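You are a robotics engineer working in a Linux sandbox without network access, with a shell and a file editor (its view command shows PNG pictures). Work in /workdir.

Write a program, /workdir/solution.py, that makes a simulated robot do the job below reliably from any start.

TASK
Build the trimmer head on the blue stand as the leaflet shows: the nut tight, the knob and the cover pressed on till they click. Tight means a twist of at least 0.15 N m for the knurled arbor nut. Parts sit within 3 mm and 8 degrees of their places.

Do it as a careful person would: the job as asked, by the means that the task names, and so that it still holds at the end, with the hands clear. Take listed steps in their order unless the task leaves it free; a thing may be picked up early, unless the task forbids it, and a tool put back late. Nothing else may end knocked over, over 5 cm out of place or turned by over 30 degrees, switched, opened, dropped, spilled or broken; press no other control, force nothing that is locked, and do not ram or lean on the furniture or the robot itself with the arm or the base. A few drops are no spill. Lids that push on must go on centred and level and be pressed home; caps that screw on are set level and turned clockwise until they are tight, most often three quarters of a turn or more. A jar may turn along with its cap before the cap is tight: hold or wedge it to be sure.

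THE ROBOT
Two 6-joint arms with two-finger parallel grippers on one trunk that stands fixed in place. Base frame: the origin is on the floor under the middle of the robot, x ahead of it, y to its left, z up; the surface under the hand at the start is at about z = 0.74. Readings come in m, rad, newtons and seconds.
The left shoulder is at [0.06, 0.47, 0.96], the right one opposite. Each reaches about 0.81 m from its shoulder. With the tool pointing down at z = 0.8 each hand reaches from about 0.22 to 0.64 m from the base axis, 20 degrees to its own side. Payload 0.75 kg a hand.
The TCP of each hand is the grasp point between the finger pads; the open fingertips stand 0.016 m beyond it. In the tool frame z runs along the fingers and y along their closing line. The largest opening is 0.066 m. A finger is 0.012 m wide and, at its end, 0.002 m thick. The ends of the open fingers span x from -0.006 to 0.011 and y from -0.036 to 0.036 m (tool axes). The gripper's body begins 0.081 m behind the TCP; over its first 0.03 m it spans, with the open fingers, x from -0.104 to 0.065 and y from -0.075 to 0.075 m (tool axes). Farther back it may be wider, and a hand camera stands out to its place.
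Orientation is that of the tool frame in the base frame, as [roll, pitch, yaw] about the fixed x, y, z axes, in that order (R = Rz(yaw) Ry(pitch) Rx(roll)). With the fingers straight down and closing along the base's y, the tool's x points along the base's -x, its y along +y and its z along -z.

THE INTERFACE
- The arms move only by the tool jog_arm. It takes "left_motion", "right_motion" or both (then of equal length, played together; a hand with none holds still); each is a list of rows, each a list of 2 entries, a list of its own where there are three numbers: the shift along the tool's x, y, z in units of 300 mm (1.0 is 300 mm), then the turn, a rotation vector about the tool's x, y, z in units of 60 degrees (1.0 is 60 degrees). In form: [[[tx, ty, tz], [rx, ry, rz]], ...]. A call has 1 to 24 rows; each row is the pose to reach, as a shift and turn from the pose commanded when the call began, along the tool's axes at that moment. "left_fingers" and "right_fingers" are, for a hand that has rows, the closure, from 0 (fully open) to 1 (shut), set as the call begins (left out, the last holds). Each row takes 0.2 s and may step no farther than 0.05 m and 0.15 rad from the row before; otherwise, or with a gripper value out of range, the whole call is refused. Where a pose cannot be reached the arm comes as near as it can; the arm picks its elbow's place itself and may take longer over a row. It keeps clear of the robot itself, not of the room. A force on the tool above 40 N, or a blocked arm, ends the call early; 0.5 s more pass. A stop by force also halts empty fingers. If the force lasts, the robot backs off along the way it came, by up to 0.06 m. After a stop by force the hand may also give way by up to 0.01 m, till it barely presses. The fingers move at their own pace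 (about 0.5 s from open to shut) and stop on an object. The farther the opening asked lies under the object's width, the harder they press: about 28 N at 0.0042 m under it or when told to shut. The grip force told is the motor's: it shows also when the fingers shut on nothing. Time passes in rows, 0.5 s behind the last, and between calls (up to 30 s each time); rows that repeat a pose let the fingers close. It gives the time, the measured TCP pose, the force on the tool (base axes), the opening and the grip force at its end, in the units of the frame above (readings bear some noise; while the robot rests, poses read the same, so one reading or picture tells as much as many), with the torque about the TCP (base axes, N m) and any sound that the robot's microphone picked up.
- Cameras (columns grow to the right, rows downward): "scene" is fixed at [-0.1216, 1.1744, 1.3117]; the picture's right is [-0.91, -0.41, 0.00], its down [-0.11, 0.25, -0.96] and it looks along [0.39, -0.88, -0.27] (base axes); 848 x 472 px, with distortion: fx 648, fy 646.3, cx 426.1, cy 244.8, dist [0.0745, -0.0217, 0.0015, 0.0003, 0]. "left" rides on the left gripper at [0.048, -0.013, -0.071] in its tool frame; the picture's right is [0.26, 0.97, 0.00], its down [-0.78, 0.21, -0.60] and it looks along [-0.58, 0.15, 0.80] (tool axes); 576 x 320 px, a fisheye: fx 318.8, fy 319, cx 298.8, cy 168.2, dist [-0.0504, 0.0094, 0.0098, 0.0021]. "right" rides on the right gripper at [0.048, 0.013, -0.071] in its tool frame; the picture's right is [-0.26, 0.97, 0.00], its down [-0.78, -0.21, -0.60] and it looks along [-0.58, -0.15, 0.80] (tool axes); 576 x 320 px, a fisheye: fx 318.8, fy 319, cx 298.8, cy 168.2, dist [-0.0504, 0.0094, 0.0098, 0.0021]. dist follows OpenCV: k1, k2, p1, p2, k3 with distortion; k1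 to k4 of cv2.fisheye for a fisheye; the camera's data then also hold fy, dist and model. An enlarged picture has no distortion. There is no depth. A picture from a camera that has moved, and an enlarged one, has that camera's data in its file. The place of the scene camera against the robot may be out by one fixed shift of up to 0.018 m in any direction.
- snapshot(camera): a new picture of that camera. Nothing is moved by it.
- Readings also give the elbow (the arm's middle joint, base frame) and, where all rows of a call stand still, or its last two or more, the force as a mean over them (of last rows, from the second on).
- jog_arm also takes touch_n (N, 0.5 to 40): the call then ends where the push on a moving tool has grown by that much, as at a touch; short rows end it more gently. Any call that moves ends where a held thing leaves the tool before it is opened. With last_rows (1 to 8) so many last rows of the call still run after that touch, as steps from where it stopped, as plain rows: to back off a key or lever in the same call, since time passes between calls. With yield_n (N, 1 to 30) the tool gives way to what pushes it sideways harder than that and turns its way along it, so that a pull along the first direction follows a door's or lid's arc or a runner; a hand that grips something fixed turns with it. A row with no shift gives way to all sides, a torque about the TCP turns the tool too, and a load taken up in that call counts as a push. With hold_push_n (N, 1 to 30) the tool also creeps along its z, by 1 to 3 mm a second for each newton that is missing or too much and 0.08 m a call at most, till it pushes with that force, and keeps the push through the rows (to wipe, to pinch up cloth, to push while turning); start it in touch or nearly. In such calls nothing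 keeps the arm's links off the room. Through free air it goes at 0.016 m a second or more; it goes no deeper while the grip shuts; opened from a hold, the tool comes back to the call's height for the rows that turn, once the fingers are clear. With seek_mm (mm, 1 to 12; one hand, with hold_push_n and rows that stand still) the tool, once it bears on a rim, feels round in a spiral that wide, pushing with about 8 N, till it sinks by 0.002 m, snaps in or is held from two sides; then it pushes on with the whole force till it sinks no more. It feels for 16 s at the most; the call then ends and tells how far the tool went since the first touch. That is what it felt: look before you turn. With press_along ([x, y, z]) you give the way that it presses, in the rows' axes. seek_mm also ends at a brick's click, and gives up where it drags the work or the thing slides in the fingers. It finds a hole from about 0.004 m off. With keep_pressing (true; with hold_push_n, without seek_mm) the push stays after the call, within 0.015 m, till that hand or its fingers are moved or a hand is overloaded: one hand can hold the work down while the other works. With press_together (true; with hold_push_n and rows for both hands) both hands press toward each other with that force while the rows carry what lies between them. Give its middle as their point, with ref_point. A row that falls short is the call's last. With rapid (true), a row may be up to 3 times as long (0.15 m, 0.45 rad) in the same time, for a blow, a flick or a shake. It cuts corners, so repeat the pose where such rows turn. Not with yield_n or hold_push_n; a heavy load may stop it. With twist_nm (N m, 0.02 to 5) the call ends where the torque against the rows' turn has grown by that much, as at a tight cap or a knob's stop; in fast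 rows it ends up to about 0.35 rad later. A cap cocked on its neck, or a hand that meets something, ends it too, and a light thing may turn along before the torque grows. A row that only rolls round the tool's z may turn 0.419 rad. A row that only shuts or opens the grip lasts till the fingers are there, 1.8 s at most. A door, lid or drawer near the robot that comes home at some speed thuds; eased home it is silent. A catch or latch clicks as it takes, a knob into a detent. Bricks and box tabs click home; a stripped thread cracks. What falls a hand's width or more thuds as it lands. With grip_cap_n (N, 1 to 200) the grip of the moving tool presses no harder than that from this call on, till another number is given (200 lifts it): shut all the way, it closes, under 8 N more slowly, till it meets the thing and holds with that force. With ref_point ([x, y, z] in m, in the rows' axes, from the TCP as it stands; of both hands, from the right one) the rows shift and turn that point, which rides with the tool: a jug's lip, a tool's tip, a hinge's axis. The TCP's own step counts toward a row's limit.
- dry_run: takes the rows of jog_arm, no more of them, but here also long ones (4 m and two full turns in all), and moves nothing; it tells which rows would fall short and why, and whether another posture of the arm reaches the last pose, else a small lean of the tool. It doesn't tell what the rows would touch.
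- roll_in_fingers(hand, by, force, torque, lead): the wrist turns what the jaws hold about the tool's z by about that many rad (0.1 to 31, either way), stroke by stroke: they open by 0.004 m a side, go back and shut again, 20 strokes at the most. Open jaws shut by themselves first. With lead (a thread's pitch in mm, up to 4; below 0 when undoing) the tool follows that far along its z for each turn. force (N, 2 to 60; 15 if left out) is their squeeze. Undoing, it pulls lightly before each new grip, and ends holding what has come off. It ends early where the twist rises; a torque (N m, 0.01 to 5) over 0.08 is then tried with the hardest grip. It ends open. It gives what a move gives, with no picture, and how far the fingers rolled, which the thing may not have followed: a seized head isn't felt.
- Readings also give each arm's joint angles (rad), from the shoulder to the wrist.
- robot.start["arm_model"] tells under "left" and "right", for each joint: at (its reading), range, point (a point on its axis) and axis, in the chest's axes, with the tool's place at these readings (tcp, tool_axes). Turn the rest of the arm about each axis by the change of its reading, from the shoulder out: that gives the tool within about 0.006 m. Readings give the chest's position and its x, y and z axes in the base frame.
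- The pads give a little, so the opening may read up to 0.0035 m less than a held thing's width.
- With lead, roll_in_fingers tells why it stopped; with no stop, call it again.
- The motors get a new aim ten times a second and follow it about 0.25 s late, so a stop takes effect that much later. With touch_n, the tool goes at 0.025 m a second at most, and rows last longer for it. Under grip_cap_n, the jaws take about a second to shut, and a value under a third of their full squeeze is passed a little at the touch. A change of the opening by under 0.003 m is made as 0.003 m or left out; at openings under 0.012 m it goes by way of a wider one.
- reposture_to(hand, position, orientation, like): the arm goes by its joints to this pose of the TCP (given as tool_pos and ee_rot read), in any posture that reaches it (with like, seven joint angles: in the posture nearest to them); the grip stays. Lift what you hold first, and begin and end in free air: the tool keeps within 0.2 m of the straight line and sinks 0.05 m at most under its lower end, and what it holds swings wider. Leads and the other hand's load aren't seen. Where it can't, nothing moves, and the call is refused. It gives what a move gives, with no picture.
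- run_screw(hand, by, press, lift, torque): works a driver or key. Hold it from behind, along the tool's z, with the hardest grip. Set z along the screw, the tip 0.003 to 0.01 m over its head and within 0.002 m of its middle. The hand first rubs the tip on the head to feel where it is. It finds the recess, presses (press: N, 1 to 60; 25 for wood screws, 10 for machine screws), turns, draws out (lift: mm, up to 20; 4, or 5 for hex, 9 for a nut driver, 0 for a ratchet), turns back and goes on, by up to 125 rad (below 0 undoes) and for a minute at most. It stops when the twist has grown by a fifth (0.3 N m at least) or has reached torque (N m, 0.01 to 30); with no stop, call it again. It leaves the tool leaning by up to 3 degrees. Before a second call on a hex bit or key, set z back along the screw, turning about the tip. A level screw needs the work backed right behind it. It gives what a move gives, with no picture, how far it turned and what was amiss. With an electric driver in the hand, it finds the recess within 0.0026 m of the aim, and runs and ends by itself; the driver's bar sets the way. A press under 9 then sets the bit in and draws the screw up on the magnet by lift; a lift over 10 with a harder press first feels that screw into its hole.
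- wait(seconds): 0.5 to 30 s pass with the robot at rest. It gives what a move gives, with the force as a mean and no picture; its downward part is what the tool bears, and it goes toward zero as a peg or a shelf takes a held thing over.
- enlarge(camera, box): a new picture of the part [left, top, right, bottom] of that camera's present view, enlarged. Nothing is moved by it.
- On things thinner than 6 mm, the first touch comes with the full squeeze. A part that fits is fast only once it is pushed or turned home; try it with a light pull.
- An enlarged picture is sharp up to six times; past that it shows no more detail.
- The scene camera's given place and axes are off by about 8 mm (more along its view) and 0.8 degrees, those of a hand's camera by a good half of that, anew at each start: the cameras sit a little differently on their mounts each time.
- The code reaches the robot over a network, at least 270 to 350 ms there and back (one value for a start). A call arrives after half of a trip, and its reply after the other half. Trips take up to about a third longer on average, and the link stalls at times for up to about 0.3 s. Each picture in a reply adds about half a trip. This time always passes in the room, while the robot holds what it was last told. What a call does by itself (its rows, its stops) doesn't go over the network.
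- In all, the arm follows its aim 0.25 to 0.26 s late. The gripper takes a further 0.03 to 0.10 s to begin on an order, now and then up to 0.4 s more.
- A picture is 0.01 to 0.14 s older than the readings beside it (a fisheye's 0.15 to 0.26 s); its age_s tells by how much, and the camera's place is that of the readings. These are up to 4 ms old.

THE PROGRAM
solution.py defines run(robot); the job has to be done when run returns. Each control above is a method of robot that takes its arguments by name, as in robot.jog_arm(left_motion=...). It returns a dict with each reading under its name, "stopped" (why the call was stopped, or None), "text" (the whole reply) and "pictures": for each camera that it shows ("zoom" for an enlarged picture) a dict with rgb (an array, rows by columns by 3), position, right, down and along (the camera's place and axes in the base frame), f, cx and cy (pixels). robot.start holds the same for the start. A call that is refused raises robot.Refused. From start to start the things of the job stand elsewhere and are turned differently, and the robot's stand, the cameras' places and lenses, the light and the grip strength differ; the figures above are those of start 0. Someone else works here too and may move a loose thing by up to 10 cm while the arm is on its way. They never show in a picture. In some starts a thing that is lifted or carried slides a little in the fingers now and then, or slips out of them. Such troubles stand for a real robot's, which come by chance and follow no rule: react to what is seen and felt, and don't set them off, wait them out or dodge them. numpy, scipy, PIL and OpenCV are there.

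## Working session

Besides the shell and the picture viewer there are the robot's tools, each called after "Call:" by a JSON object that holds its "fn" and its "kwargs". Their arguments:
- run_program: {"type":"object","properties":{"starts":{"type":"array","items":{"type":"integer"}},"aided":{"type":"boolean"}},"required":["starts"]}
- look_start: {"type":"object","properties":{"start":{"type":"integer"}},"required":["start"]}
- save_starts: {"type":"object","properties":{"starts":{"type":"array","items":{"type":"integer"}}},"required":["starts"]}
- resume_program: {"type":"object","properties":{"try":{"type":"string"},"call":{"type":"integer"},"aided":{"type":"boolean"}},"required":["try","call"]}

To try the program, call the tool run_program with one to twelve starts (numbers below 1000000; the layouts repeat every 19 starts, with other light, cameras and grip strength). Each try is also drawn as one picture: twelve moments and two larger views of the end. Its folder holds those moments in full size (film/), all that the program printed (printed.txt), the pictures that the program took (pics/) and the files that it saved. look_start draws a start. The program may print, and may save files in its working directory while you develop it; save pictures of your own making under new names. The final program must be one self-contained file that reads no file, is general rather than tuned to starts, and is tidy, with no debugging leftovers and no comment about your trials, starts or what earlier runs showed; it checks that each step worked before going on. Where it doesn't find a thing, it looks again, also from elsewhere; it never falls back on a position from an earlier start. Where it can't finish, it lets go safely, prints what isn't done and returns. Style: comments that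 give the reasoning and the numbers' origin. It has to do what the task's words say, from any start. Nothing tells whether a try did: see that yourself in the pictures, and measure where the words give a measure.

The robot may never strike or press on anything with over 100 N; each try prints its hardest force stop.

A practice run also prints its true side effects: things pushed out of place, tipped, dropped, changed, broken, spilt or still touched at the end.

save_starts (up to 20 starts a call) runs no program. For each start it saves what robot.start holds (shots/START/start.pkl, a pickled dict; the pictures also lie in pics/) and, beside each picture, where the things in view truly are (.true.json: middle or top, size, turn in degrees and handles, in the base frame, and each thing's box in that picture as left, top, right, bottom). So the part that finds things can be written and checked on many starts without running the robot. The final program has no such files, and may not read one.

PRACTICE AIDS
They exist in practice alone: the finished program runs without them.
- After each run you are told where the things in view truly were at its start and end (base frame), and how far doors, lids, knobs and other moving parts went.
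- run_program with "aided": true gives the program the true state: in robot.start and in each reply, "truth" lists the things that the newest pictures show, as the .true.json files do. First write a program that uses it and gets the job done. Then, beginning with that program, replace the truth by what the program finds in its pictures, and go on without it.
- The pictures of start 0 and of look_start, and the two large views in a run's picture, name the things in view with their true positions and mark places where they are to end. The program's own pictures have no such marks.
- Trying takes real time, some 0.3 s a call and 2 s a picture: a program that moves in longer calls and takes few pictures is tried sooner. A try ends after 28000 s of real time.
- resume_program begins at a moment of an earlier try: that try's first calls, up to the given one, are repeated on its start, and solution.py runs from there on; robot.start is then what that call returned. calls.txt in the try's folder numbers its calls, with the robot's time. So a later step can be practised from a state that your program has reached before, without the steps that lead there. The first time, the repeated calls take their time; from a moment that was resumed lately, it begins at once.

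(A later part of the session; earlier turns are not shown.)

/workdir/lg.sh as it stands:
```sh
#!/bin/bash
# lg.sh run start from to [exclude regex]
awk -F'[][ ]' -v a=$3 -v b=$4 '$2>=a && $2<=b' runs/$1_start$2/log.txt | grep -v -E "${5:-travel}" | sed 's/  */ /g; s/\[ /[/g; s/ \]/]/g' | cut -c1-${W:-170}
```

Call:
{"fn": "run_program", "kwargs": {"starts": [1522,1526,1530,1531,1535,1536,1529,1537]}}

```text
start 1522: the program ran to its end; ended at 1761 s after 691 calls; force stops 0; side effects: none; picture: runs/041_start1522/film.png
truly, at the start (base frame, m): arbor stand middle [0.417, -0.171, 0.766], turned -162.0 degrees; head housing middle [0.562, 0.063, 0.77], turned 157.0 degrees; line eyelet middle [0.398, 0.085, 0.75], turned -60.0 degrees; line eyelet middle [0.416, -0.014, 0.759], turned -121.0 degrees; clamp washer middle [0.473, 0.131, 0.758], turned -120.0 degrees; bump spring middle [0.266, -0.328, 0.763], turned 82.0 degrees; wound line spool middle [0.366, -0.342, 0.774], turned -85.0 degrees; knurled arbor nut middle [0.394, 0.035, 0.757], turned 112.0 degrees; bump knob middle [0.304, -0.258, 0.76], turned -134.0 degrees; head cover middle [0.26, -0.467, 0.759], turned 79.0 degrees; housing board middle [0.492, 0.05, 0.748], turned -120.0 degrees; trimmer head leaflet middle [0.612, -0.287, 0.873], turned -118.0 degrees; spool board middle [0.259, -0.347, 0.744], turned -120.0 degrees
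truly, at the end (base frame, m): arbor stand middle [0.417, -0.171, 0.766], turned -162.0 degrees; head housing middle [0.417, -0.171, 0.791], turned 20.0 degrees; line eyelet middle [0.46, -0.156, 0.793], turned -160.0 degrees; line eyelet middle [0.375, -0.187, 0.793], turned -161.0 degrees; bump spring middle [0.418, -0.171, 0.792], turned -1.0 degrees; wound line spool middle [0.417, -0.172, 0.807], turned -119.0 degrees; bump knob middle [0.228, -0.273, 0.76], turned 144.0 degrees; head cover middle [0.26, -0.467, 0.759], turned 79.0 degrees; spool board middle [0.259, -0.347, 0.744], turned -120.0 degrees; green work t-shirt middle [0.361, -0.735, 0.8], its own corners (two of the hem, then the upper outer ends) [[0.433, -0.679, 0.747], [0.398, -0.705, 0.746], [0.36, -0.648, 0.763], [0.378, -0.651, 0.746]], the middle of its top edge [0.345, -0.747, 0.841], 10% lying open; small laundry basket middle [0.354, -0.738, 0.785], turned -120.0 degrees; trimmer head leaflet middle [0.612, -0.287, 0.873], turned -118.0 degrees
Not done: knob, cover. Last trouble: there is no way to take the knob from where it lies
 hou:l30 _31+ was:l0 _1 was:r0 !213 DROP!+ nut:r20 !274 DROP!+ eye:r10 !390 DROP! eye:r30F _29++ spr:r10 !538 DROP!+ spo:r0 !597 DROP!+ kno:r0 !660 DROP! !672 e is no way to take the kn! !675 e is no way to take the kn! !678 e is no way to take the kn! !681 e is no way to take the kn! !684 e is no way to take the kn! !687 e is no way to take the kn! !690 e is no way to take the kn! T=1760 n=691 cpu=292

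start 1526: the program ran to its end; ended at 1780 s after 737 calls; force stops 0; side effects: none; picture: runs/041_start1526/film.png
truly, at the start (base frame, m): arbor stand middle [0.426, -0.083, 0.766], turned 16.0 degrees; head housing middle [0.473, 0.226, 0.77], turned -86.0 degrees; line eyelet middle [0.347, 0.166, 0.759], turned -64.0 degrees; line eyelet middle [0.331, 0.103, 0.759], turned 64.0 degrees; clamp washer middle [0.36, 0.22, 0.758], turned -96.0 degrees; bump spring middle [0.278, -0.165, 0.763], turned 78.0 degrees; wound line spool middle [0.348, -0.225, 0.774], turned -21.0 degrees; knurled arbor nut middle [0.422, 0.05, 0.757], turned -73.0 degrees; bump knob middle [0.222, -0.337, 0.76], turned -110.0 degrees; head cover middle [0.407, -0.382, 0.758], turned 36.0 degrees; spool board middle [0.322, -0.283, 0.744], turned -100.0 degrees; housing board middle [0.41, 0.154, 0.748], turned -96.0 degrees; trimmer head leaflet middle [0.685, -0.016, 0.873], turned -91.0 degrees
truly, at the end (base frame, m): arbor stand middle [0.426, -0.083, 0.766], turned 16.0 degrees; head housing middle [0.426, -0.083, 0.791], turned -165.0 degrees; line eyelet middle [0.382, -0.095, 0.793], turned 15.0 degrees; line eyelet middle [0.47, -0.071, 0.793], turned -164.0 degrees; clamp washer middle [0.426, -0.083, 0.776], turned -37.0 degrees; wound line spool middle [0.427, -0.082, 0.807], turned -50.0 degrees; knurled arbor nut middle [0.426, -0.083, 0.786], turned -69.0 degrees; bump knob middle [0.427, -0.082, 0.835], turned -169.0 degrees; head cover middle [0.426, -0.083, 0.817], turned -14.0 degrees; spool board middle [0.322, -0.283, 0.744], turned -100.0 degrees; green work t-shirt middle [0.554, -0.62, 0.8], its own corners (two of the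 hem, then the upper outer ends) [[0.604, -0.544, 0.747], [0.579, -0.58, 0.746], [0.524, -0.539, 0.763], [0.542, -0.536, 0.746]], the middle of its top edge [0.543, -0.637, 0.841], 10% lying open; small laundry basket middle [0.549, -0.626, 0.785], turned -101.0 degrees; housing board middle [0.41, 0.154, 0.748], turned -96.0 degrees
+ was:l30 !139 DROP!+ nut:r20 !210 DROP!+ eye:l30 !335 DROP! eye:r10F _10++ spr:r0 !481 DROP!+ spo:r0 !551 DROP!+ kno:r20 !615 DROP!+ cov:r9 !677 DROP! cov:r11 !689 cover is not where it was!+ T=1780 n=737 cpu=182

start 1530: the program ran to its end; ended at 3039 s after 752 calls; force stops 0; side effects: none; picture: runs/041_start1530/film.png
truly, at the start (base frame, m): arbor stand middle [0.382, 0.063, 0.766], turned 121.0 degrees; head housing middle [0.538, 0.391, 0.769], turned -120.0 degrees; line eyelet middle [0.553, 0.274, 0.759], turned -177.0 degrees; line eyelet middle [0.442, 0.269, 0.759], turned 147.0 degrees; clamp washer middle [0.414, 0.35, 0.758], turned -97.0 degrees; bump spring middle [0.352, -0.171, 0.763], turned 107.0 degrees; wound line spool middle [0.452, -0.118, 0.774], turned -97.0 degrees; knurled arbor nut middle [0.39, 0.239, 0.757], turned -138.0 degrees; bump knob middle [0.303, -0.246, 0.758], turned -172.0 degrees; head cover middle [0.439, -0.229, 0.761], turned -97.0 degrees; spool board middle [0.41, -0.174, 0.744], turned -97.0 degrees; housing board middle [0.465, 0.283, 0.748], turned -97.0 degrees; trimmer head leaflet middle [0.699, -0.054, 0.873], turned -87.0 degrees
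truly, at the end (base frame, m): arbor stand middle [0.383, 0.063, 0.766], turned 121.0 degrees; head housing middle [0.383, 0.062, 0.791], turned -60.0 degrees; line eyelet middle [0.361, 0.101, 0.793], turned -60.0 degrees; line eyelet middle [0.407, 0.023, 0.793], turned -60.0 degrees; clamp washer middle [0.382, 0.062, 0.776], turned -28.0 degrees; bump spring middle [0.399, 0.043, 0.8], turned 171.0 degrees; wound line spool middle [0.452, -0.118, 0.774], turned -97.0 degrees; knurled arbor nut middle [0.383, 0.063, 0.786], turned 39.0 degrees; bump knob middle [0.303, -0.246, 0.758], turned -172.0 degrees; head cover middle [0.439, -0.229, 0.761], turned -97.0 degrees; housing board middle [0.465, 0.283, 0.748], turned -97.0 degrees; spool board middle [0.41, -0.174, 0.744], turned -97.0 degrees; green work t-shirt middle [0.659, -0.488, 0.8], its own corners (two of the hem, then the upper outer ends) [[0.703, -0.409, 0.747], [0.681, -0.447, 0.746], [0.624, -0.409, 0.763], [0.641, -0.405, 0.746]], the middle of its top edge [0.649, -0.506, 0.841], 10% lying open
Not done: spring, spool, knob, cover. Last trouble: the spring lies otherwise than it seemed to
+ was:l0 !131 DROP! was:l10+ nut:l0 !188 DROP!+ eye:l20 !307 DROP! !452 eyelet is nowhere to be se! eye:l10E eye:l10E _9++ spr:r20 !653 DROP! spr:l22 spr:l22 !664 spring is not where it was! spr:l3 !673 spring lies otherwise than! spr:l17 spr:l17 !678 spring is not where it was! spr:l22 spr:l22 !709 spring is not where it was! spr:l20 !718 spring is not where it was! spr:l21 spr:l21 !727 spring is not where it was! spr:r19 spr:r19 !750 spring lies otherwise than! T=3039 n=752 cpu=1392

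start 1531: the program ran to its end; ended at 4203 s after 882 calls; force stops 0; side effects: none; picture: runs/041_start1531/film.png
truly, at the start (base frame, m): arbor stand middle [0.349, -0.038, 0.766], turned 19.0 degrees; head housing middle [0.422, 0.274, 0.77], turned 1.0 degrees; line eyelet middle [0.483, 0.053, 0.745], turned -174.0 degrees; line eyelet middle [0.328, 0.128, 0.759], turned 114.0 degrees; clamp washer middle [0.308, 0.233, 0.758], turned -85.0 degrees; bump spring middle [0.321, -0.259, 0.763], turned -119.0 degrees; wound line spool middle [0.406, -0.185, 0.774], turned 140.0 degrees; knurled arbor nut middle [0.399, 0.149, 0.757], turned -152.0 degrees; bump knob middle [0.325, -0.377, 0.76], turned -179.0 degrees; head cover middle [0.447, -0.328, 0.761], turned -87.0 degrees; housing board middle [0.371, 0.178, 0.748], turned -85.0 degrees; spool board middle [0.409, -0.278, 0.744], turned -87.0 degrees; trimmer head leaflet middle [0.655, -0.031, 0.873], turned -88.0 degrees
truly, at the end (base frame, m): arbor stand middle [0.348, -0.038, 0.766], turned 19.0 degrees; head housing middle [0.348, -0.038, 0.791], turned 16.0 degrees; line eyelet middle [0.357, -0.014, 0.785], turned 15.0 degrees; line eyelet middle [0.328, 0.128, 0.759], turned 114.0 degrees; clamp washer middle [0.348, -0.039, 0.776], turned 148.0 degrees; bump spring middle [0.321, -0.259, 0.763], turned -119.0 degrees; wound line spool middle [0.406, -0.185, 0.774], turned 140.0 degrees; knurled arbor nut middle [0.348, -0.038, 0.786], turned 173.0 degrees; bump knob middle [0.325, -0.377, 0.76], turned -179.0 degrees; head cover middle [0.447, -0.328, 0.761], turned -87.0 degrees; spool board middle [0.409, -0.278, 0.744], turned -87.0 degrees; grey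 work shorts middle [0.622, 0.492, 0.78], its own corners (two of the hem, then the upper outer ends) [[0.588, 0.434, 0.747], [0.692, 0.405, 0.746], [0.675, 0.593, 0.747], [0.556, 0.513, 0.746]], the middle of its top edge [0.53, 0.573, 0.746], 20% lying open; small laundry basket middle [0.624, 0.492, 0.785], turned -85.0 degrees; housing board middle [0.371, 0.178, 0.748], turned -85.0 degrees
RuntimeError: time cap

+ was:l10 !132 DROP! was:r10+ nut:l20 !189 DROP!+ eye:l10E _9 eye:l45F _44 eye:l10 !390 DROP! !539 eyelet is nowhere to be se! !684 eyelet is nowhere to be se! !829 eyelet is nowhere to be se! T=4203 n=882 cpu=2101

start 1535: the program ran to its end; ended at 4216 s after 842 calls; force stops 0; side effects: none; picture: runs/041_start1535/film.png
truly, at the start (base frame, m): arbor stand middle [0.344, 0.032, 0.766], turned -180.0 degrees; head housing middle [0.466, 0.337, 0.77], turned 32.0 degrees; line eyelet middle [0.479, 0.2, 0.759], turned -170.0 degrees; line eyelet middle [0.366, 0.178, 0.75], turned -73.0 degrees; clamp washer middle [0.343, 0.358, 0.758], turned -90.0 degrees; bump spring middle [0.314, -0.071, 0.763], turned -177.0 degrees; wound line spool middle [0.484, -0.083, 0.774], turned 59.0 degrees; knurled arbor nut middle [0.331, 0.135, 0.748], turned 81.0 degrees; bump knob middle [0.311, -0.263, 0.76], turned -92.0 degrees; head cover middle [0.431, -0.215, 0.761], turned -90.0 degrees; housing board middle [0.401, 0.298, 0.748], turned -90.0 degrees; spool board middle [0.397, -0.162, 0.744], turned -90.0 degrees; trimmer head leaflet middle [0.702, 0.078, 0.873], turned -82.0 degrees
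truly, at the end (base frame, m): arbor stand middle [0.345, 0.032, 0.766], turned 180.0 degrees; head housing middle [0.345, 0.032, 0.791], turned 0.0 degrees; line eyelet middle [0.48, 0.198, 0.759], turned -169.0 degrees; line eyelet middle [0.357, 0.06, 0.785], turned -175.0 degrees; clamp washer middle [0.344, 0.032, 0.776], turned -179.0 degrees; bump spring middle [0.314, -0.071, 0.763], turned -177.0 degrees; wound line spool middle [0.484, -0.083, 0.774], turned 59.0 degrees; knurled arbor nut middle [0.345, 0.032, 0.786], turned 9.0 degrees; bump knob middle [0.311, -0.263, 0.76], turned -92.0 degrees; head cover middle [0.431, -0.215, 0.761], turned -90.0 degrees; housing board middle [0.401, 0.298, 0.748], turned -91.0 degrees; grey work shorts middle [0.681, 0.585, 0.78], its own corners (two of the hem, then the upper outer ends) [[0.641, 0.531, 0.747], [0.742, 0.492, 0.746], [0.743, 0.681, 0.747], [0.617, 0.613, 0.746]], the middle of its top edge [0.597, 0.675, 0.746], 20% lying open; small laundry basket middle [0.683, 0.585, 0.785], turned -90.0 degrees; spool board middle [0.397, -0.162, 0.744], turned -90.0 degrees; green work t-shirt middle [0.679, -0.448, 0.8], its own corners (two of the hem, then the upper outer ends) [[0.714, -0.364, 0.747], [0.696, -0.404, 0.746], [0.635, -0.373, 0.763], [0.651, -0.367, 0.746]], the middle of its top edge [0.671, -0.466, 0.841], 10% lying open
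RuntimeError: time cap

+ was:l0 !135 DROP! was:l20+ nut:l0 !187 DROP!+ eye:l0 !308 DROP! !455 eyelet is nowhere to be se! !601 eyelet is nowhere to be se! !747 eyelet is nowhere to be se! T=4216 n=842 cpu=2207

start 1536: the program ran to its end; ended at 2709 s after 905 calls; force stops 0; side effects: none; picture: runs/041_start1536/film.png
truly, at the start (base frame, m): arbor stand middle [0.449, -0.105, 0.766], turned 89.0 degrees; head housing middle [0.484, 0.133, 0.77], turned -124.0 degrees; line eyelet middle [0.382, 0.145, 0.759], turned -163.0 degrees; line eyelet middle [0.387, 0.057, 0.759], turned 157.0 degrees; clamp washer middle [0.401, 0.214, 0.758], turned -102.0 degrees; bump spring middle [0.303, -0.37, 0.763], turned -109.0 degrees; wound line spool middle [0.463, -0.252, 0.774], turned -107.0 degrees; knurled arbor nut middle [0.326, -0.045, 0.748], turned 152.0 degrees; bump knob middle [0.319, -0.221, 0.76], turned -79.0 degrees; head cover middle [0.436, -0.365, 0.761], turned -93.0 degrees; housing board middle [0.445, 0.143, 0.748], turned -102.0 degrees; spool board middle [0.383, -0.303, 0.744], turned -103.0 degrees; trimmer head leaflet middle [0.691, -0.029, 0.873], turned -98.0 degrees
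truly, at the end (base frame, m): arbor stand middle [0.449, -0.105, 0.766], turned 89.0 degrees; head housing middle [0.45, -0.096, 0.793], turned -96.0 degrees; line eyelet middle [0.382, 0.145, 0.759], turned -163.0 degrees; line eyelet middle [0.387, 0.057, 0.759], turned 157.0 degrees; clamp washer middle [0.467, -0.077, 0.775], turned 133.0 degrees; bump spring middle [0.303, -0.37, 0.763], turned -109.0 degrees; wound line spool middle [0.463, -0.252, 0.774], turned -107.0 degrees; knurled arbor nut middle [0.326, -0.045, 0.748], turned 152.0 degrees; bump knob middle [0.319, -0.221, 0.76], turned -79.0 degrees; head cover middle [0.436, -0.365, 0.761], turned -93.0 degrees; spool board middle [0.383, -0.303, 0.744], turned -103.0 degrees; green work t-shirt middle [0.574, -0.642, 0.8], its own corners (two of the hem, then the upper outer ends) [[0.624, -0.566, 0.747], [0.599, -0.602, 0.746], [0.545, -0.56, 0.763], [0.562, -0.557, 0.746]], the middle of its top edge [0.562, -0.658, 0.841], 10% lying open; small laundry basket middle [0.568, -0.648, 0.785], turned -102.0 degrees
Not done: washer, nut, eyelet, eyelet, spring, spool, knob, cover. Last trouble: the washer is nowhere to be seen
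+ was:l0 _0 was:r0 !165 washer is not where it was! was:r20 !193 DROP! was:r20 was:r20 !213 fingers did not close on t! was:r21 was:r21 !229 fingers did not close on t! was:r15 was:r15 !251 washer slipped out of the ! !477 washer is nowhere to be se! !689 washer is nowhere to be se! !903 washer is nowhere to be se! T=2709 n=905 cpu=465

start 1529: the program ran to its end; ended at 4201 s after 856 calls; force stops 0; side effects: none; picture: runs/041_start1529/film.png
truly, at the start (base frame, m): arbor stand middle [0.348, -0.153, 0.766], turned -34.0 degrees; head housing middle [0.537, 0.127, 0.77], turned -103.0 degrees; line eyelet middle [0.534, -0.049, 0.745], turned 70.0 degrees; line eyelet middle [0.357, -0.027, 0.75], turned 76.0 degrees; clamp washer middle [0.407, 0.143, 0.758], turned -104.0 degrees; bump spring middle [0.264, -0.401, 0.763], turned 37.0 degrees; wound line spool middle [0.388, -0.314, 0.774], turned -87.0 degrees; knurled arbor nut middle [0.432, 0.052, 0.757], turned 75.0 degrees; bump knob middle [0.25, -0.459, 0.76], turned -126.0 degrees; head cover middle [0.374, -0.438, 0.761], turned -104.0 degrees; housing board middle [0.448, 0.071, 0.748], turned -104.0 degrees; spool board middle [0.353, -0.379, 0.744], turned -104.0 degrees; trimmer head leaflet middle [0.648, -0.248, 0.873], turned -99.0 degrees
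truly, at the end (base frame, m): arbor stand middle [0.348, -0.153, 0.766], turned -34.0 degrees; head housing middle [0.348, -0.153, 0.791], turned 146.0 degrees; line eyelet middle [0.37, -0.173, 0.785], turned -34.0 degrees; line eyelet middle [0.357, -0.027, 0.75], turned 76.0 degrees; clamp washer middle [0.348, -0.154, 0.776], turned 135.0 degrees; bump spring middle [0.264, -0.401, 0.763], turned 37.0 degrees; wound line spool middle [0.388, -0.314, 0.774], turned -87.0 degrees; knurled arbor nut middle [0.348, -0.153, 0.786], turned 164.0 degrees; bump knob middle [0.25, -0.459, 0.76], turned -126.0 degrees; head cover middle [0.374, -0.438, 0.761], turned -104.0 degrees; housing board middle [0.45, 0.07, 0.748], turned -104.0 degrees; spool board middle [0.353, -0.379, 0.744], turned -104.0 degrees; green work t-shirt middle [0.541, -0.72, 0.8], its own corners (two of the hem, then the upper outer ends) [[0.595, -0.646, 0.747], [0.568, -0.681, 0.746], [0.516, -0.636, 0.763], [0.534, -0.634, 0.746]], the middle of its top edge [0.529, -0.736, 0.841], 10% lying open; small laundry basket middle [0.535, -0.725, 0.785], turned -104.0 degrees; trimmer head leaflet middle [0.648, -0.248, 0.873], turned -99.0 degrees
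RuntimeError: time cap

+ was:l0 _1 was:r0 !179 DROP! was:r20+ nut:r20 !241 DROP!+ eye:l45F _45 eye:r45F _45 eye:r0 !423 DROP! !552 eyelet is nowhere to be se! !680 eyelet is nowhere to be se! !808 eyelet is nowhere to be se! T=4200 n=856 cpu=2084

start 1537: the program ran to its end; ended at 4224 s after 846 calls; force stops 0; side effects: none; picture: runs/041_start1537/film.png
truly, at the start (base frame, m): arbor stand middle [0.453, -0.088, 0.766], turned 131.0 degrees; head housing middle [0.493, 0.127, 0.769], turned -14.0 degrees; line eyelet middle [0.323, 0.169, 0.759], turned 76.0 degrees; line eyelet middle [0.314, -0.009, 0.75], turned -101.0 degrees; clamp washer middle [0.342, 0.209, 0.758], turned -94.0 degrees; bump spring middle [0.252, -0.364, 0.754], turned 74.0 degrees; wound line spool middle [0.433, -0.264, 0.774], turned -176.0 degrees; knurled arbor nut middle [0.399, 0.077, 0.757], turned 79.0 degrees; bump knob middle [0.318, -0.193, 0.758], turned -15.0 degrees; head cover middle [0.274, -0.295, 0.76], turned 177.0 degrees; spool board middle [0.368, -0.313, 0.744], turned -94.0 degrees; housing board middle [0.396, 0.146, 0.748], turned -94.0 degrees; trimmer head leaflet middle [0.675, -0.082, 0.873], turned -95.0 degrees
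truly, at the end (base frame, m): arbor stand middle [0.452, -0.088, 0.766], turned 131.0 degrees; head housing middle [0.452, -0.088, 0.791], turned -49.0 degrees; line eyelet middle [0.322, 0.168, 0.759], turned 75.0 degrees; line eyelet middle [0.434, -0.061, 0.78], turned 78.0 degrees; clamp washer middle [0.452, -0.088, 0.776], turned 11.0 degrees; bump spring middle [0.252, -0.364, 0.754], turned 74.0 degrees; wound line spool middle [0.433, -0.264, 0.774], turned -176.0 degrees; knurled arbor nut middle [0.452, -0.088, 0.786], turned 110.0 degrees; bump knob middle [0.318, -0.193, 0.758], turned -15.0 degrees; head cover middle [0.274, -0.295, 0.76], turned 177.0 degrees; spool board middle [0.368, -0.313, 0.744], turned -94.0 degrees; housing board middle [0.395, 0.144, 0.748], turned -94.0 degrees
RuntimeError: time cap

+ was:l0 _0 was:r20 !174 DROP! was:r20 was:r20 !194 fingers did not close on t! was:r10+ nut:r20 !251 DROP! nut:r20+ eye:r10 !369 DROP! !507 eyelet is nowhere to be se! !644 eyelet is nowhere to be se! !781 eyelet is nowhere to be se! T=4224 n=846 cpu=2178
```

```bash
cd /workdir; for a in "1531 390" "1535 308" "1529 423" "1537 369" "1530 307"; do set -- $a; echo == $1; W=220 ./lg.sh 041 $1 $2 $(($2+14)); done; cat src/25_colour.py
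```

```text
== 1531
[390 994] ## !390 DROP!
[395 1009] glance pic 81
[397 1013] examine [352.1 -39.7 784.7] eye0.27/183 eye0.20/136 NO
[402 1052] glance pic 83
== 1535
[308 761] ## !308 DROP!
[311 766] glance pic 74
[313 770] examine [346.2 35.4 784.6] eye0.29/184 eye0.35/121 NO
[315 797] glance pic 76
[317 801] examine [346.2 35.4 784.6] eye0.32/178 eye0.22/133 NO
[321 837] glance pic 78
== 1529
[423 1098] ## !423 DROP!
[426 1104] glance pic 86
[428 1107] examine [342. -154.3 784.3] eye0.34/179 eye0.26/157 NO
[431 1144] glance pic 88
[434 1155] examine [342. -154.3 784.3] eye0.32/183 eye0.28/153 NO
[436 1185] glance pic 90
== 1537
[369 970] ## !369 DROP!
[372 975] glance pic 82
[374 979] examine [453.8 -88.1 783.7] eye0.29/142 eye0.21/74 NO
[378 1016] glance pic 84
[381 1027] examine [453.8 -88.1 783.7] eye0.25/203 eye0.20/59 NO
[383 1057] glance pic 86
== 1530
[307 764] ## !307 DROP!
[310 770] glance pic 73
[312 774] examine [386.4 62.8 784.9] eye0.40/221 eye0.32/112 NO
[314 799] glance pic 75
[316 804] examine [386.4 62.8 784.9] eye0.40/203 eye0.30/115 NO
[320 839] glance pic 77

# ------------------------------------------------------------------- clues by colour

# Tests on a pixel's log red / green (r), log blue / green (b) and log brightness (v), each less
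# that of the wooden table, which takes out the light and the camera's cast. The bounds lie
# midway between the values measured on the parts and on what is round them.
COLOURS = {
    "wood": lambda r, b, v: np.hypot(r, b) < 0.1,
    "green": lambda r, b, v: (r + b / 2 < -0.105) & (r > -0.36) & (b > 0.1) & (b < 0.29) & (v > -0.5),
    "blue": lambda r, b, v: (r < -0.3) & (b > 0.42),
    "purple": lambda r, b, v: (r > -0.05) & (b > 0.48),
    "brass": lambda r, b, v: b < -0.2,
    "grey": lambda r, b, v: (b > 0.285) & (b < 0.43) & (r > -0.3) & (r < -0.1) & (v > -1.1),
    "black": lambda r, b, v: (b > 0.2) & (r < -0.1) & (v < -0.5),
    "wire": lambda r, b, v: (np.abs(v - cv2.medianBlur(v, 5)) > 0.05) & (r < 0) & (b > 0) & (b < 0.43),
}
CELL = 0.002
GRID = np.mgrid[0.15:0.9:CELL, -0.75:0.75:CELL].transpose(1, 2, 0)     # the table, seen from above


def fisheye(lens, eye, points):
    """Where points lie in a hand camera's whole picture."""
    c = apply(inv(eye), points)
    aside = np.linalg.norm(c[..., :2], axis=-1, keepdims=True) + 1e-12
    angle = np.minimum(np.arctan2(aside, c[..., 2:]), 1.4)
    bent = angle * np.polyval(list(lens["dist"])[::-1] + [1], angle ** 2)
    return [lens["cx"], lens["cy"]] + lens["f"] * bent * c[..., :2] / aside


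def free_pixels(lens, eye, screens, margin=6):
    """The part of a hand camera's whole picture that these (shape, pose) pairs leave free."""
    free = np.ones(lens["rgb"].shape[:2], np.uint8)
    for shape, T in screens:
        for lump in shape.lumps:
            cv2.fillConvexPoly(free, cv2.convexHull(fisheye(lens, eye, apply(T, lump)).astype(np.int32)), 0)
    return cv2.erode(free, disc(margin))


def sampled(mask, pixels):
    return cv2.remap(mask.astype(np.float32), pixels.astype(np.float32), None, cv2.INTER_LINEAR)


class Glance:
    """A hand camera's whole picture, for finding where to look closer."""

    def __init__(self, picture, eye, screens):
        self.lens, self.eye = picture, eye
        log = np.log(cv2.GaussianBlur(picture["rgb"], (0, 0), 0.6).astype(np.float32) + 8)
        tints = np.array([log[..., 0] - log[..., 1], log[..., 2] - log[..., 1], log.mean(2)])
        unclipped = picture["rgb"].max(2) < 235
        wood = (tints[0] > 0.1) & (tints[1] < -0.2) & (tints[1] > -0.7) & unclipped
        usual = np.array([0.2, -0.34, 5.0], np.float32)
        self.tints = tints - (np.median(tints[:, wood], 1) if wood.mean() > 0.015 else usual)[:, None, None]
        self.free = free_pixels(picture, eye, screens)

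    def from_above(self, colour, z, known=()):
        """Where on the level plane at z the picture shows that colour (None: anything)."""
        mask = self.free * free_pixels(self.lens, self.eye, known, 2)
        if colour:
            mask *= COLOURS[colour](*self.tints)
        if colour == "green":   # the white leaflet takes on that tint where it is overexposed
            mask *= self.lens["rgb"].max(2) < 250
        return sampled(mask, fisheye(self.lens, self.eye, np.dstack([GRID, np.full(GRID.shape[:2], z)])))

    def clues(self, shape, known=()):
        """Patches of the part's colour and size that belong to nothing known, as (strength,
        point); a full one has 0.45."""
        z = TABLE + 5 * MM + min(shape.height / 2, 0.02) * (shape.colour != "blue")
        patch = self.from_above(shape.colour, z, known)
        if shape.colour in ("blue", "wire"):    # fills in the stand's grey hub and the spring's bore
            patch = cv2.morphologyEx(patch, cv2.MORPH_CLOSE, disc(0.5 * shape.radius / CELL))
        size = 0.6 * shape.extent / CELL
        match = cv2.GaussianBlur(patch, (0, 0), size) - cv2.GaussianBlur(patch, (0, 0), 2 * size)
        peaks = (match == cv2.dilate(match, disc(4))) & (match > 0.04)
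        return [(float(strength), np.r_[xy, z]) for strength, xy in zip(match[peaks], GRID[peaks])]


def disc(radius):
    return cv2.getStructuringElement(cv2.MORPH_ELLIPSE, (2 * int(radius) + 1,) * 2)


def find_board(glances, stand, side):
    """The pose to the stand's left (side 1) or right at which a board covers the most green and
    the least wood, as (green's lead, pose). A board with its parts on it has 0.45 or more."""
    green, wood, seen = (sum(glance.from_above(colour, BOARD_TOP) for glance in glances)
                         for colour in ("green", "wood", None))
    lead = (green - wood) / np.maximum(seen, 1)
    allowed = (np.linalg.norm(GRID - stand[:2], axis=2) < 0.4) & (side * (GRID[..., 1] - stand[1]) > 0.03)
    around = np.dstack([*np.mgrid[-75:76, -75:76] * CELL / MM, np.ones((151, 151))])
    options = []
    for angle in np.arange(0, np.pi, 2 * DEG):
        covered = BOARD.holds(apply(spin(-angle), around)).astype(np.float32)
        shares = cv2.filter2D(lead, -1, covered / covered.sum(), borderType=cv2.BORDER_CONSTANT)[allowed]
        options.append((shares.max(), shift(*GRID[allowed][shares.argmax()], TABLE) @ spin(angle)))
    return max(options, key=lambda option: option[0])
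```

```bash
cd /workdir && sed -n 1,225p src/20_fit.py; sed -n '/^def settled/,$p' src/20_fit.py
```

```text
# ---------------------------------------------------------------------- edge fitting

class View:
    """An enlarged (pinhole) picture; eye is the camera's pose: x right, y down, z along."""

    def __init__(self, picture, eye):
        self.rgb = np.ascontiguousarray(picture["rgb"])
        self.f, self.centre = picture["f"], np.array([picture["cx"], picture["cy"]])
        self.eye = eye
        self.size = self.rgb.shape[0]
        # On a log scale an edge in the shade or on the black spool counts like one in the light.
        self.log = np.log(self.rgb.astype(np.float32) + 25)
        self._slopes = {}

    def project(self, points):
        c = apply(inv(self.eye), points)
        return self.centre + self.f * c[..., :2] / np.maximum(c[..., 2:], 1e-3)

    def shows(self, uv, margin=4):
        return ((uv > margin) & (uv < self.size - 1 - margin)).all(-1)

    def slopes(self, blur):
        """The picture's gradients, and the strength that grain alone gives them."""
        if blur not in self._slopes:
            soft = cv2.GaussianBlur(self.log, (0, 0), blur)
            gx = cv2.Sobel(soft, cv2.CV_32F, 1, 0, scale=1 / 8)
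            gy = cv2.Sobel(soft, cv2.CV_32F, 0, 1, scale=1 / 8)
            grain = float(np.median(np.linalg.norm(gx[::4, ::4], axis=2)))
            self._slopes[blur] = gx, gy, grain
        return self._slopes[blur]

    def crossings(self, uv, normals, reach):
        """Up to six edges along each normal: their offsets (px) and how clear they are (0 to 1)."""
        gx, gy, grain = self.slopes(1.0)
        t = np.arange(-reach - 1, reach + 2)
        along = np.c_[-normals[:, 1], normals[:, 0]]
        sx = sy = 0
        for side in (-2.0, 0.0, 2.0):   # a short stretch of the edge averages the grain out
            at = (uv + side * along)[:, None] + t[None, :, None] * normals[:, None]
            at = at.astype(np.float32)
            sx = sx + cv2.remap(gx, at, None, cv2.INTER_LINEAR) / 3
            sy = sy + cv2.remap(gy, at, None, cv2.INTER_LINEAR) / 3
        nx, ny = normals[:, 0, None, None], normals[:, 1, None, None]
        across = np.linalg.norm(sx * nx + sy * ny, axis=2)
        askew = np.linalg.norm(sy * nx - sx * ny, axis=2)
        a, b, c = across[:, :-2], across[:, 1:-1], across[:, 2:]
        strength = np.where((b >= a) & (b > c), np.maximum(b - 2 * askew[:, 1:-1], 0), 0)
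        offset = t[1:-1] + 0.5 * (a - c) / np.minimum(a - 2 * b + c, -1e-9)
        best = np.argsort(-strength, axis=1)[:, :6]
        strength = np.take_along_axis(strength, best, 1)
        level = 0.008 + 1.5 * grain
        return np.take_along_axis(offset, best, 1), strength ** 2 / (strength ** 2 + level ** 2)

    @cached_property
    def maps(self):
        """For 12 directions of an edge's normal, at a quarter size: is such an edge near?"""
        gx, gy, grain = self.slopes(1.5)
        xx, yy, xy = (gx * gx).sum(2), (gy * gy).sum(2), (gx * gy).sum(2)
        angle, strength = 0.5 * np.arctan2(2 * xy, xx - yy), np.sqrt(xx + yy)
        grid = np.mgrid[:self.size, :self.size][::-1].astype(np.float32)
        step = np.array([np.cos(angle), np.sin(angle)])
        ridge = np.ones(strength.shape, bool)
        for side in (-1, 1):
            ridge &= strength >= cv2.remap(strength, *(grid + side * step), cv2.INTER_LINEAR)
        clear = ridge * strength ** 2 / (strength ** 2 + (0.012 + 2 * grain) ** 2)
        n, maps = self.size // 4, []
        for k in range(12):
            like = np.exp(-0.5 * (wrap(angle - k * np.pi / 12, np.pi) / 0.2) ** 2)
            small = (clear * like)[:4 * n, :4 * n].reshape(n, 4, n, 4).max((1, 3)).astype(np.float32)
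            near, far = cv2.dilate(small, np.ones((3, 3))), cv2.dilate(small, np.ones((5, 5)))
            maps.append(np.pad(0.3 * small + 0.4 * near + 0.3 * far, MAP_RIM))
        return maps


MAP_RIM = 60        # cells of padding, which let an outline slide over the picture's border
RAY_STEPS = np.r_[np.arange(0.7, 12, 0.7), np.arange(12, 100, 1.8)]   # mm; no wall is under 2 mm


def seen_edges(view, shape, T, screens=()):
    """The edge points of shape at T that neither it nor a screen (shape, pose) hides."""
    eye = apply(inv(T), view.eye[:3, 3]) / MM
    P, D = shape.edges(eye)
    keep = view.shows(view.project(apply(T, P * MM)))
    P, D = P[keep], D[keep]
    toward = (eye - P) / np.linalg.norm(eye - P, axis=1, keepdims=True)
    rays = P[:, None] + RAY_STEPS[None, :, None] * toward[:, None]
    # An edge that points at the camera shrinks to a dot.
    hidden = shape.hides(rays, -0.25).any(1) | (np.abs((D * toward).sum(1)) > 0.97)
    P, D, toward = P[~hidden], D[~hidden], toward[~hidden]
    # A ring seen edge-on stacks many points on one line; points within 0.9 mm count once.
    cells = np.round(view.project(apply(T, P * MM)) * norm(eye) / view.f / 0.9)
    keep = np.sort(np.unique(cells @ [1, 1e4], return_index=True)[1])
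    P, D, toward = P[keep], D[keep], toward[keep]
    steps = np.r_[RAY_STEPS, np.arange(100, norm(eye), 3)]
    for other, at in screens:
        into = inv(at) @ T
        start, way = apply(into, P * MM) / MM, toward @ into[:3, :3].T
        aside = np.cross(UP * other.height / 2 / MM - start, way)
        hidden = np.linalg.norm(aside, axis=1) < other.extent / MM + 1
        rays = start[hidden, None] + steps[None, :, None] * way[hidden, None]
        short = steps < np.linalg.norm(eye - P[hidden], axis=1, keepdims=True) - 20
        hidden[hidden] = (other.hides(rays, 0.3) & short).any(1)
        P, D, toward = P[~hidden], D[~hidden], toward[~hidden]
    return P * MM, D


def outline(view, T, P, D):
    uv = view.project(apply(T, P))
    d = view.project(apply(T, P + 1e-4 * D)) - uv
    d /= np.maximum(np.linalg.norm(d, axis=1, keepdims=True), 1e-9)
    return uv, np.c_[-d[:, 1], d[:, 0]]


class Fit:
    """A fitted pose, and how well the picture bears out each visible edge point (0 to 1)."""

    def __init__(self, T, support=()):
        self.T, self.count = T, len(support)
        self.score = float(np.sum(support)) / (self.count + 10)     # a few points prove little
        self.evidence = float(np.sum(support)) - 0.25 * self.count  # what is beyond chance


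def firmness(shift_sd, tilt_sd, turn_sd, axis=UP):
    """Information matrix of a pose known to these spreads; turn is about axis."""
    along = np.outer(axis, axis)
    info = np.zeros((6, 6))
    info[:3, :3] = np.eye(3) / np.square(shift_sd)
    info[3:, 3:] = (np.eye(3) - along) / tilt_sd ** 2 + along / turn_sd ** 2
    return info


def refine(view, shape, T, prior, screens=(), reaches=(14, 7, 4, 3)):
    """Gauss-Newton on the distances between the model's edges and the picture's, which are
    sought within ever fewer pixels."""
    anchor = T
    for reach in reaches:
        P, D = seen_edges(view, shape, T, screens)
        if len(P) < 12:
            return Fit(T)
        uv, normals = outline(view, T, P, D)
        offsets, clear = view.crossings(uv, normals, reach)
        for spread in (reach / 2, reach / 2.6, reach / 3.3):
            W = apply(T, P)
            c = apply(inv(view.eye), W)
            pull = np.c_[normals, -(normals * c[:, :2]).sum(1) / c[:, 2]] * (view.f / c[:, 2:])
            pull = pull @ view.eye[:3, :3].T
            J = np.c_[pull, np.cross(W - T[:3, 3], pull)]
            miss = offsets - ((view.project(W) - uv) * normals).sum(1)[:, None]
            like = clear * np.exp(-0.5 * (miss / spread) ** 2)
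            pick = like.argmax(1)[:, None]
            miss, like = np.take_along_axis(miss, pick, 1)[:, 0], np.take_along_axis(like, pick, 1)[:, 0]
            # Neighbouring points share their errors, so each counts as 2.5 spreads unsure.
            w = like / (2.5 * spread) ** 2
            info = J.T @ (w[:, None] * J)
            T = nudged(T, np.linalg.solve(info + prior, J.T @ (w * miss) + prior @ gap(T, anchor)))
    miss = offsets - ((view.project(apply(T, P)) - uv) * normals).sum(1)[:, None]
    return Fit(T, (clear * np.exp(-0.5 * (miss / 1.3) ** 2)).max(1))


def slide(view, shape, T, radius, screens=()):
    """Shifts the model's outline over the picture by up to radius (m); gives the best
    match and the pose moved there, across the line of sight."""
    P, D = seen_edges(view, shape, T, screens)
    if len(P) < 12:
        return 0.0, T
    step = max(1, len(P) // 250)
    uv, normals = outline(view, T, P[::step], D[::step])
    depth = apply(inv(view.eye), T[:3, 3])[2]
    n = min(int(radius * view.f / depth / 4) + 1, MAP_RIM)
    bins = np.round(np.arctan2(normals[:, 1], normals[:, 0]) / np.pi * 12).astype(int) % 12
    total = np.zeros((2 * n + 1, 2 * n + 1), np.float32)
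    for (x, y), k in zip((uv // 4).astype(int) + MAP_RIM - n, bins):
        total += view.maps[k][y:y + 2 * n + 1, x:x + 2 * n + 1]
    y, x = np.unravel_index(total.argmax(), total.shape)
    move = view.eye[:3, :2] @ np.array([x - n, y - n]) * 4 * depth / view.f
    return float(total[y, x]) / (len(uv) + 10), pose(T[:3, :3], T[:3, 3] + move)


def search(view, shape, guesses, radius, spreads, screens=(), tries=4):
    """The best fit within radius of any guessed pose; spreads are of their distance and tilt."""
    slid = sorted((slide(view, shape, T, radius, screens) for T in guesses), key=lambda s: -s[0])
    fits = [refine(view, shape, T, prior_for(shape, T, *spreads), screens) for _, T in slid[:tries]]
    if isinstance(shape, Head):     # where most of it is hidden, its last few edges fit any rim
        return max(fits, key=lambda fit: (fit.score - 0.4) * fit.count)
    return max(fits, key=lambda fit: fit.score)


def prior_for(shape, T, shift_sd, turn_sd):
    """The picture tells nothing of a plain round part's turn, so that is pinned."""
    return firmness(shift_sd, turn_sd, 2 * turn_sd if shape.fold else 1e-3, T[:3, 2])


def resting_turns(shape):
    """Turns to every way in which a part may rest on a flat top. Rests that differ only in
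    which end is which look so much alike that one of them will do."""
    spins = np.arange(6) * np.pi / 3 if shape is SPRING else [0]
    return [rot(UP * k * np.pi / 12) @ R @ rot(UP * turn) for R in shape.rests[::2] for turn in spins
            for k in range(12 if shape is EYELET or R is not UPRIGHT else 1)]


def leaning_turns(shape):
    """Turns to every tilt in which a part may come to lean on something."""
    step = 22.5 if shape is EYELET else 15 if len(shape.rests) > 1 else 11
    spins = np.arange(0, 180, step) * DEG if shape is EYELET else [0]
    return [rot(flat(way) * tilt) @ rot(UP * turn)
            for tilt in np.arange(step, 91 if len(shape.rests) > 1 else 34, step) * DEG
            for way in np.arange(0, 2 * np.pi, step * DEG / np.sin(tilt)) for turn in spins]


def best_turned(view, shape, fit, screens, margin):
    """Rings fit at any turn; this finds the one at which the key, slots or coils fit too."""
    if shape is EYELET or not shape.fold:
        return fit
    guesses = [fit.T @ spin(turn * DEG) for turn in range(0, 360 // shape.fold, 10 if shape is SPRING else 5)]
    turned = search(view, shape, guesses, 3 * MM, (0.004, 0.05), screens)
    return turned if turned.evidence > fit.evidence + margin else fit


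def identify(view, shape, point, radius, levels, screens):
    """Fits a part of unknown pose that is seen near point and rests at one of these heights."""
    eye = view.eye[:3, 3]
    ray = (point - eye) / (point - eye)[2]
    # Sliding an outline keeps its perspective, which for a tall thing changes within 2 cm.
    steps = np.linspace(-radius, radius, 7) if shape.height > 0.06 else [0]
def settled(view, shape, T, levels, screens):
    """A fitted pose, bettered by knowing that a part which seems to lie flat does so, and
    most likely on one of the levels."""
    flat_down = shape.rested(T)
    if flat_down is None:
        return T
    middle = shape.middle(flat_down)
    ray = middle - view.eye[:3, 3]
    miss = min((level + shape.drop(flat_down[:3, :3]) - middle[2] for level in levels), key=abs)
    if abs(miss) < 3 * MM:
        flat_down = shift(*ray * miss / ray[2]) @ flat_down
    return refine(view, shape, flat_down, firmness([0.005, 0.005, MM], 0.003, 0.03), screens, (5, 3)).T


def end_evidence(view, shape, T, screens):
    """Above 0 if the picture shows the part's ends as T has them, below 0 if swapped."""
    as_is, swapped = [refine(view, shape, at, firmness(MM, 0.02, 0.02), screens, (4, 3))
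                      for at in (T, shape.flipped(T))]
    return as_is.evidence - swapped.evidence
```

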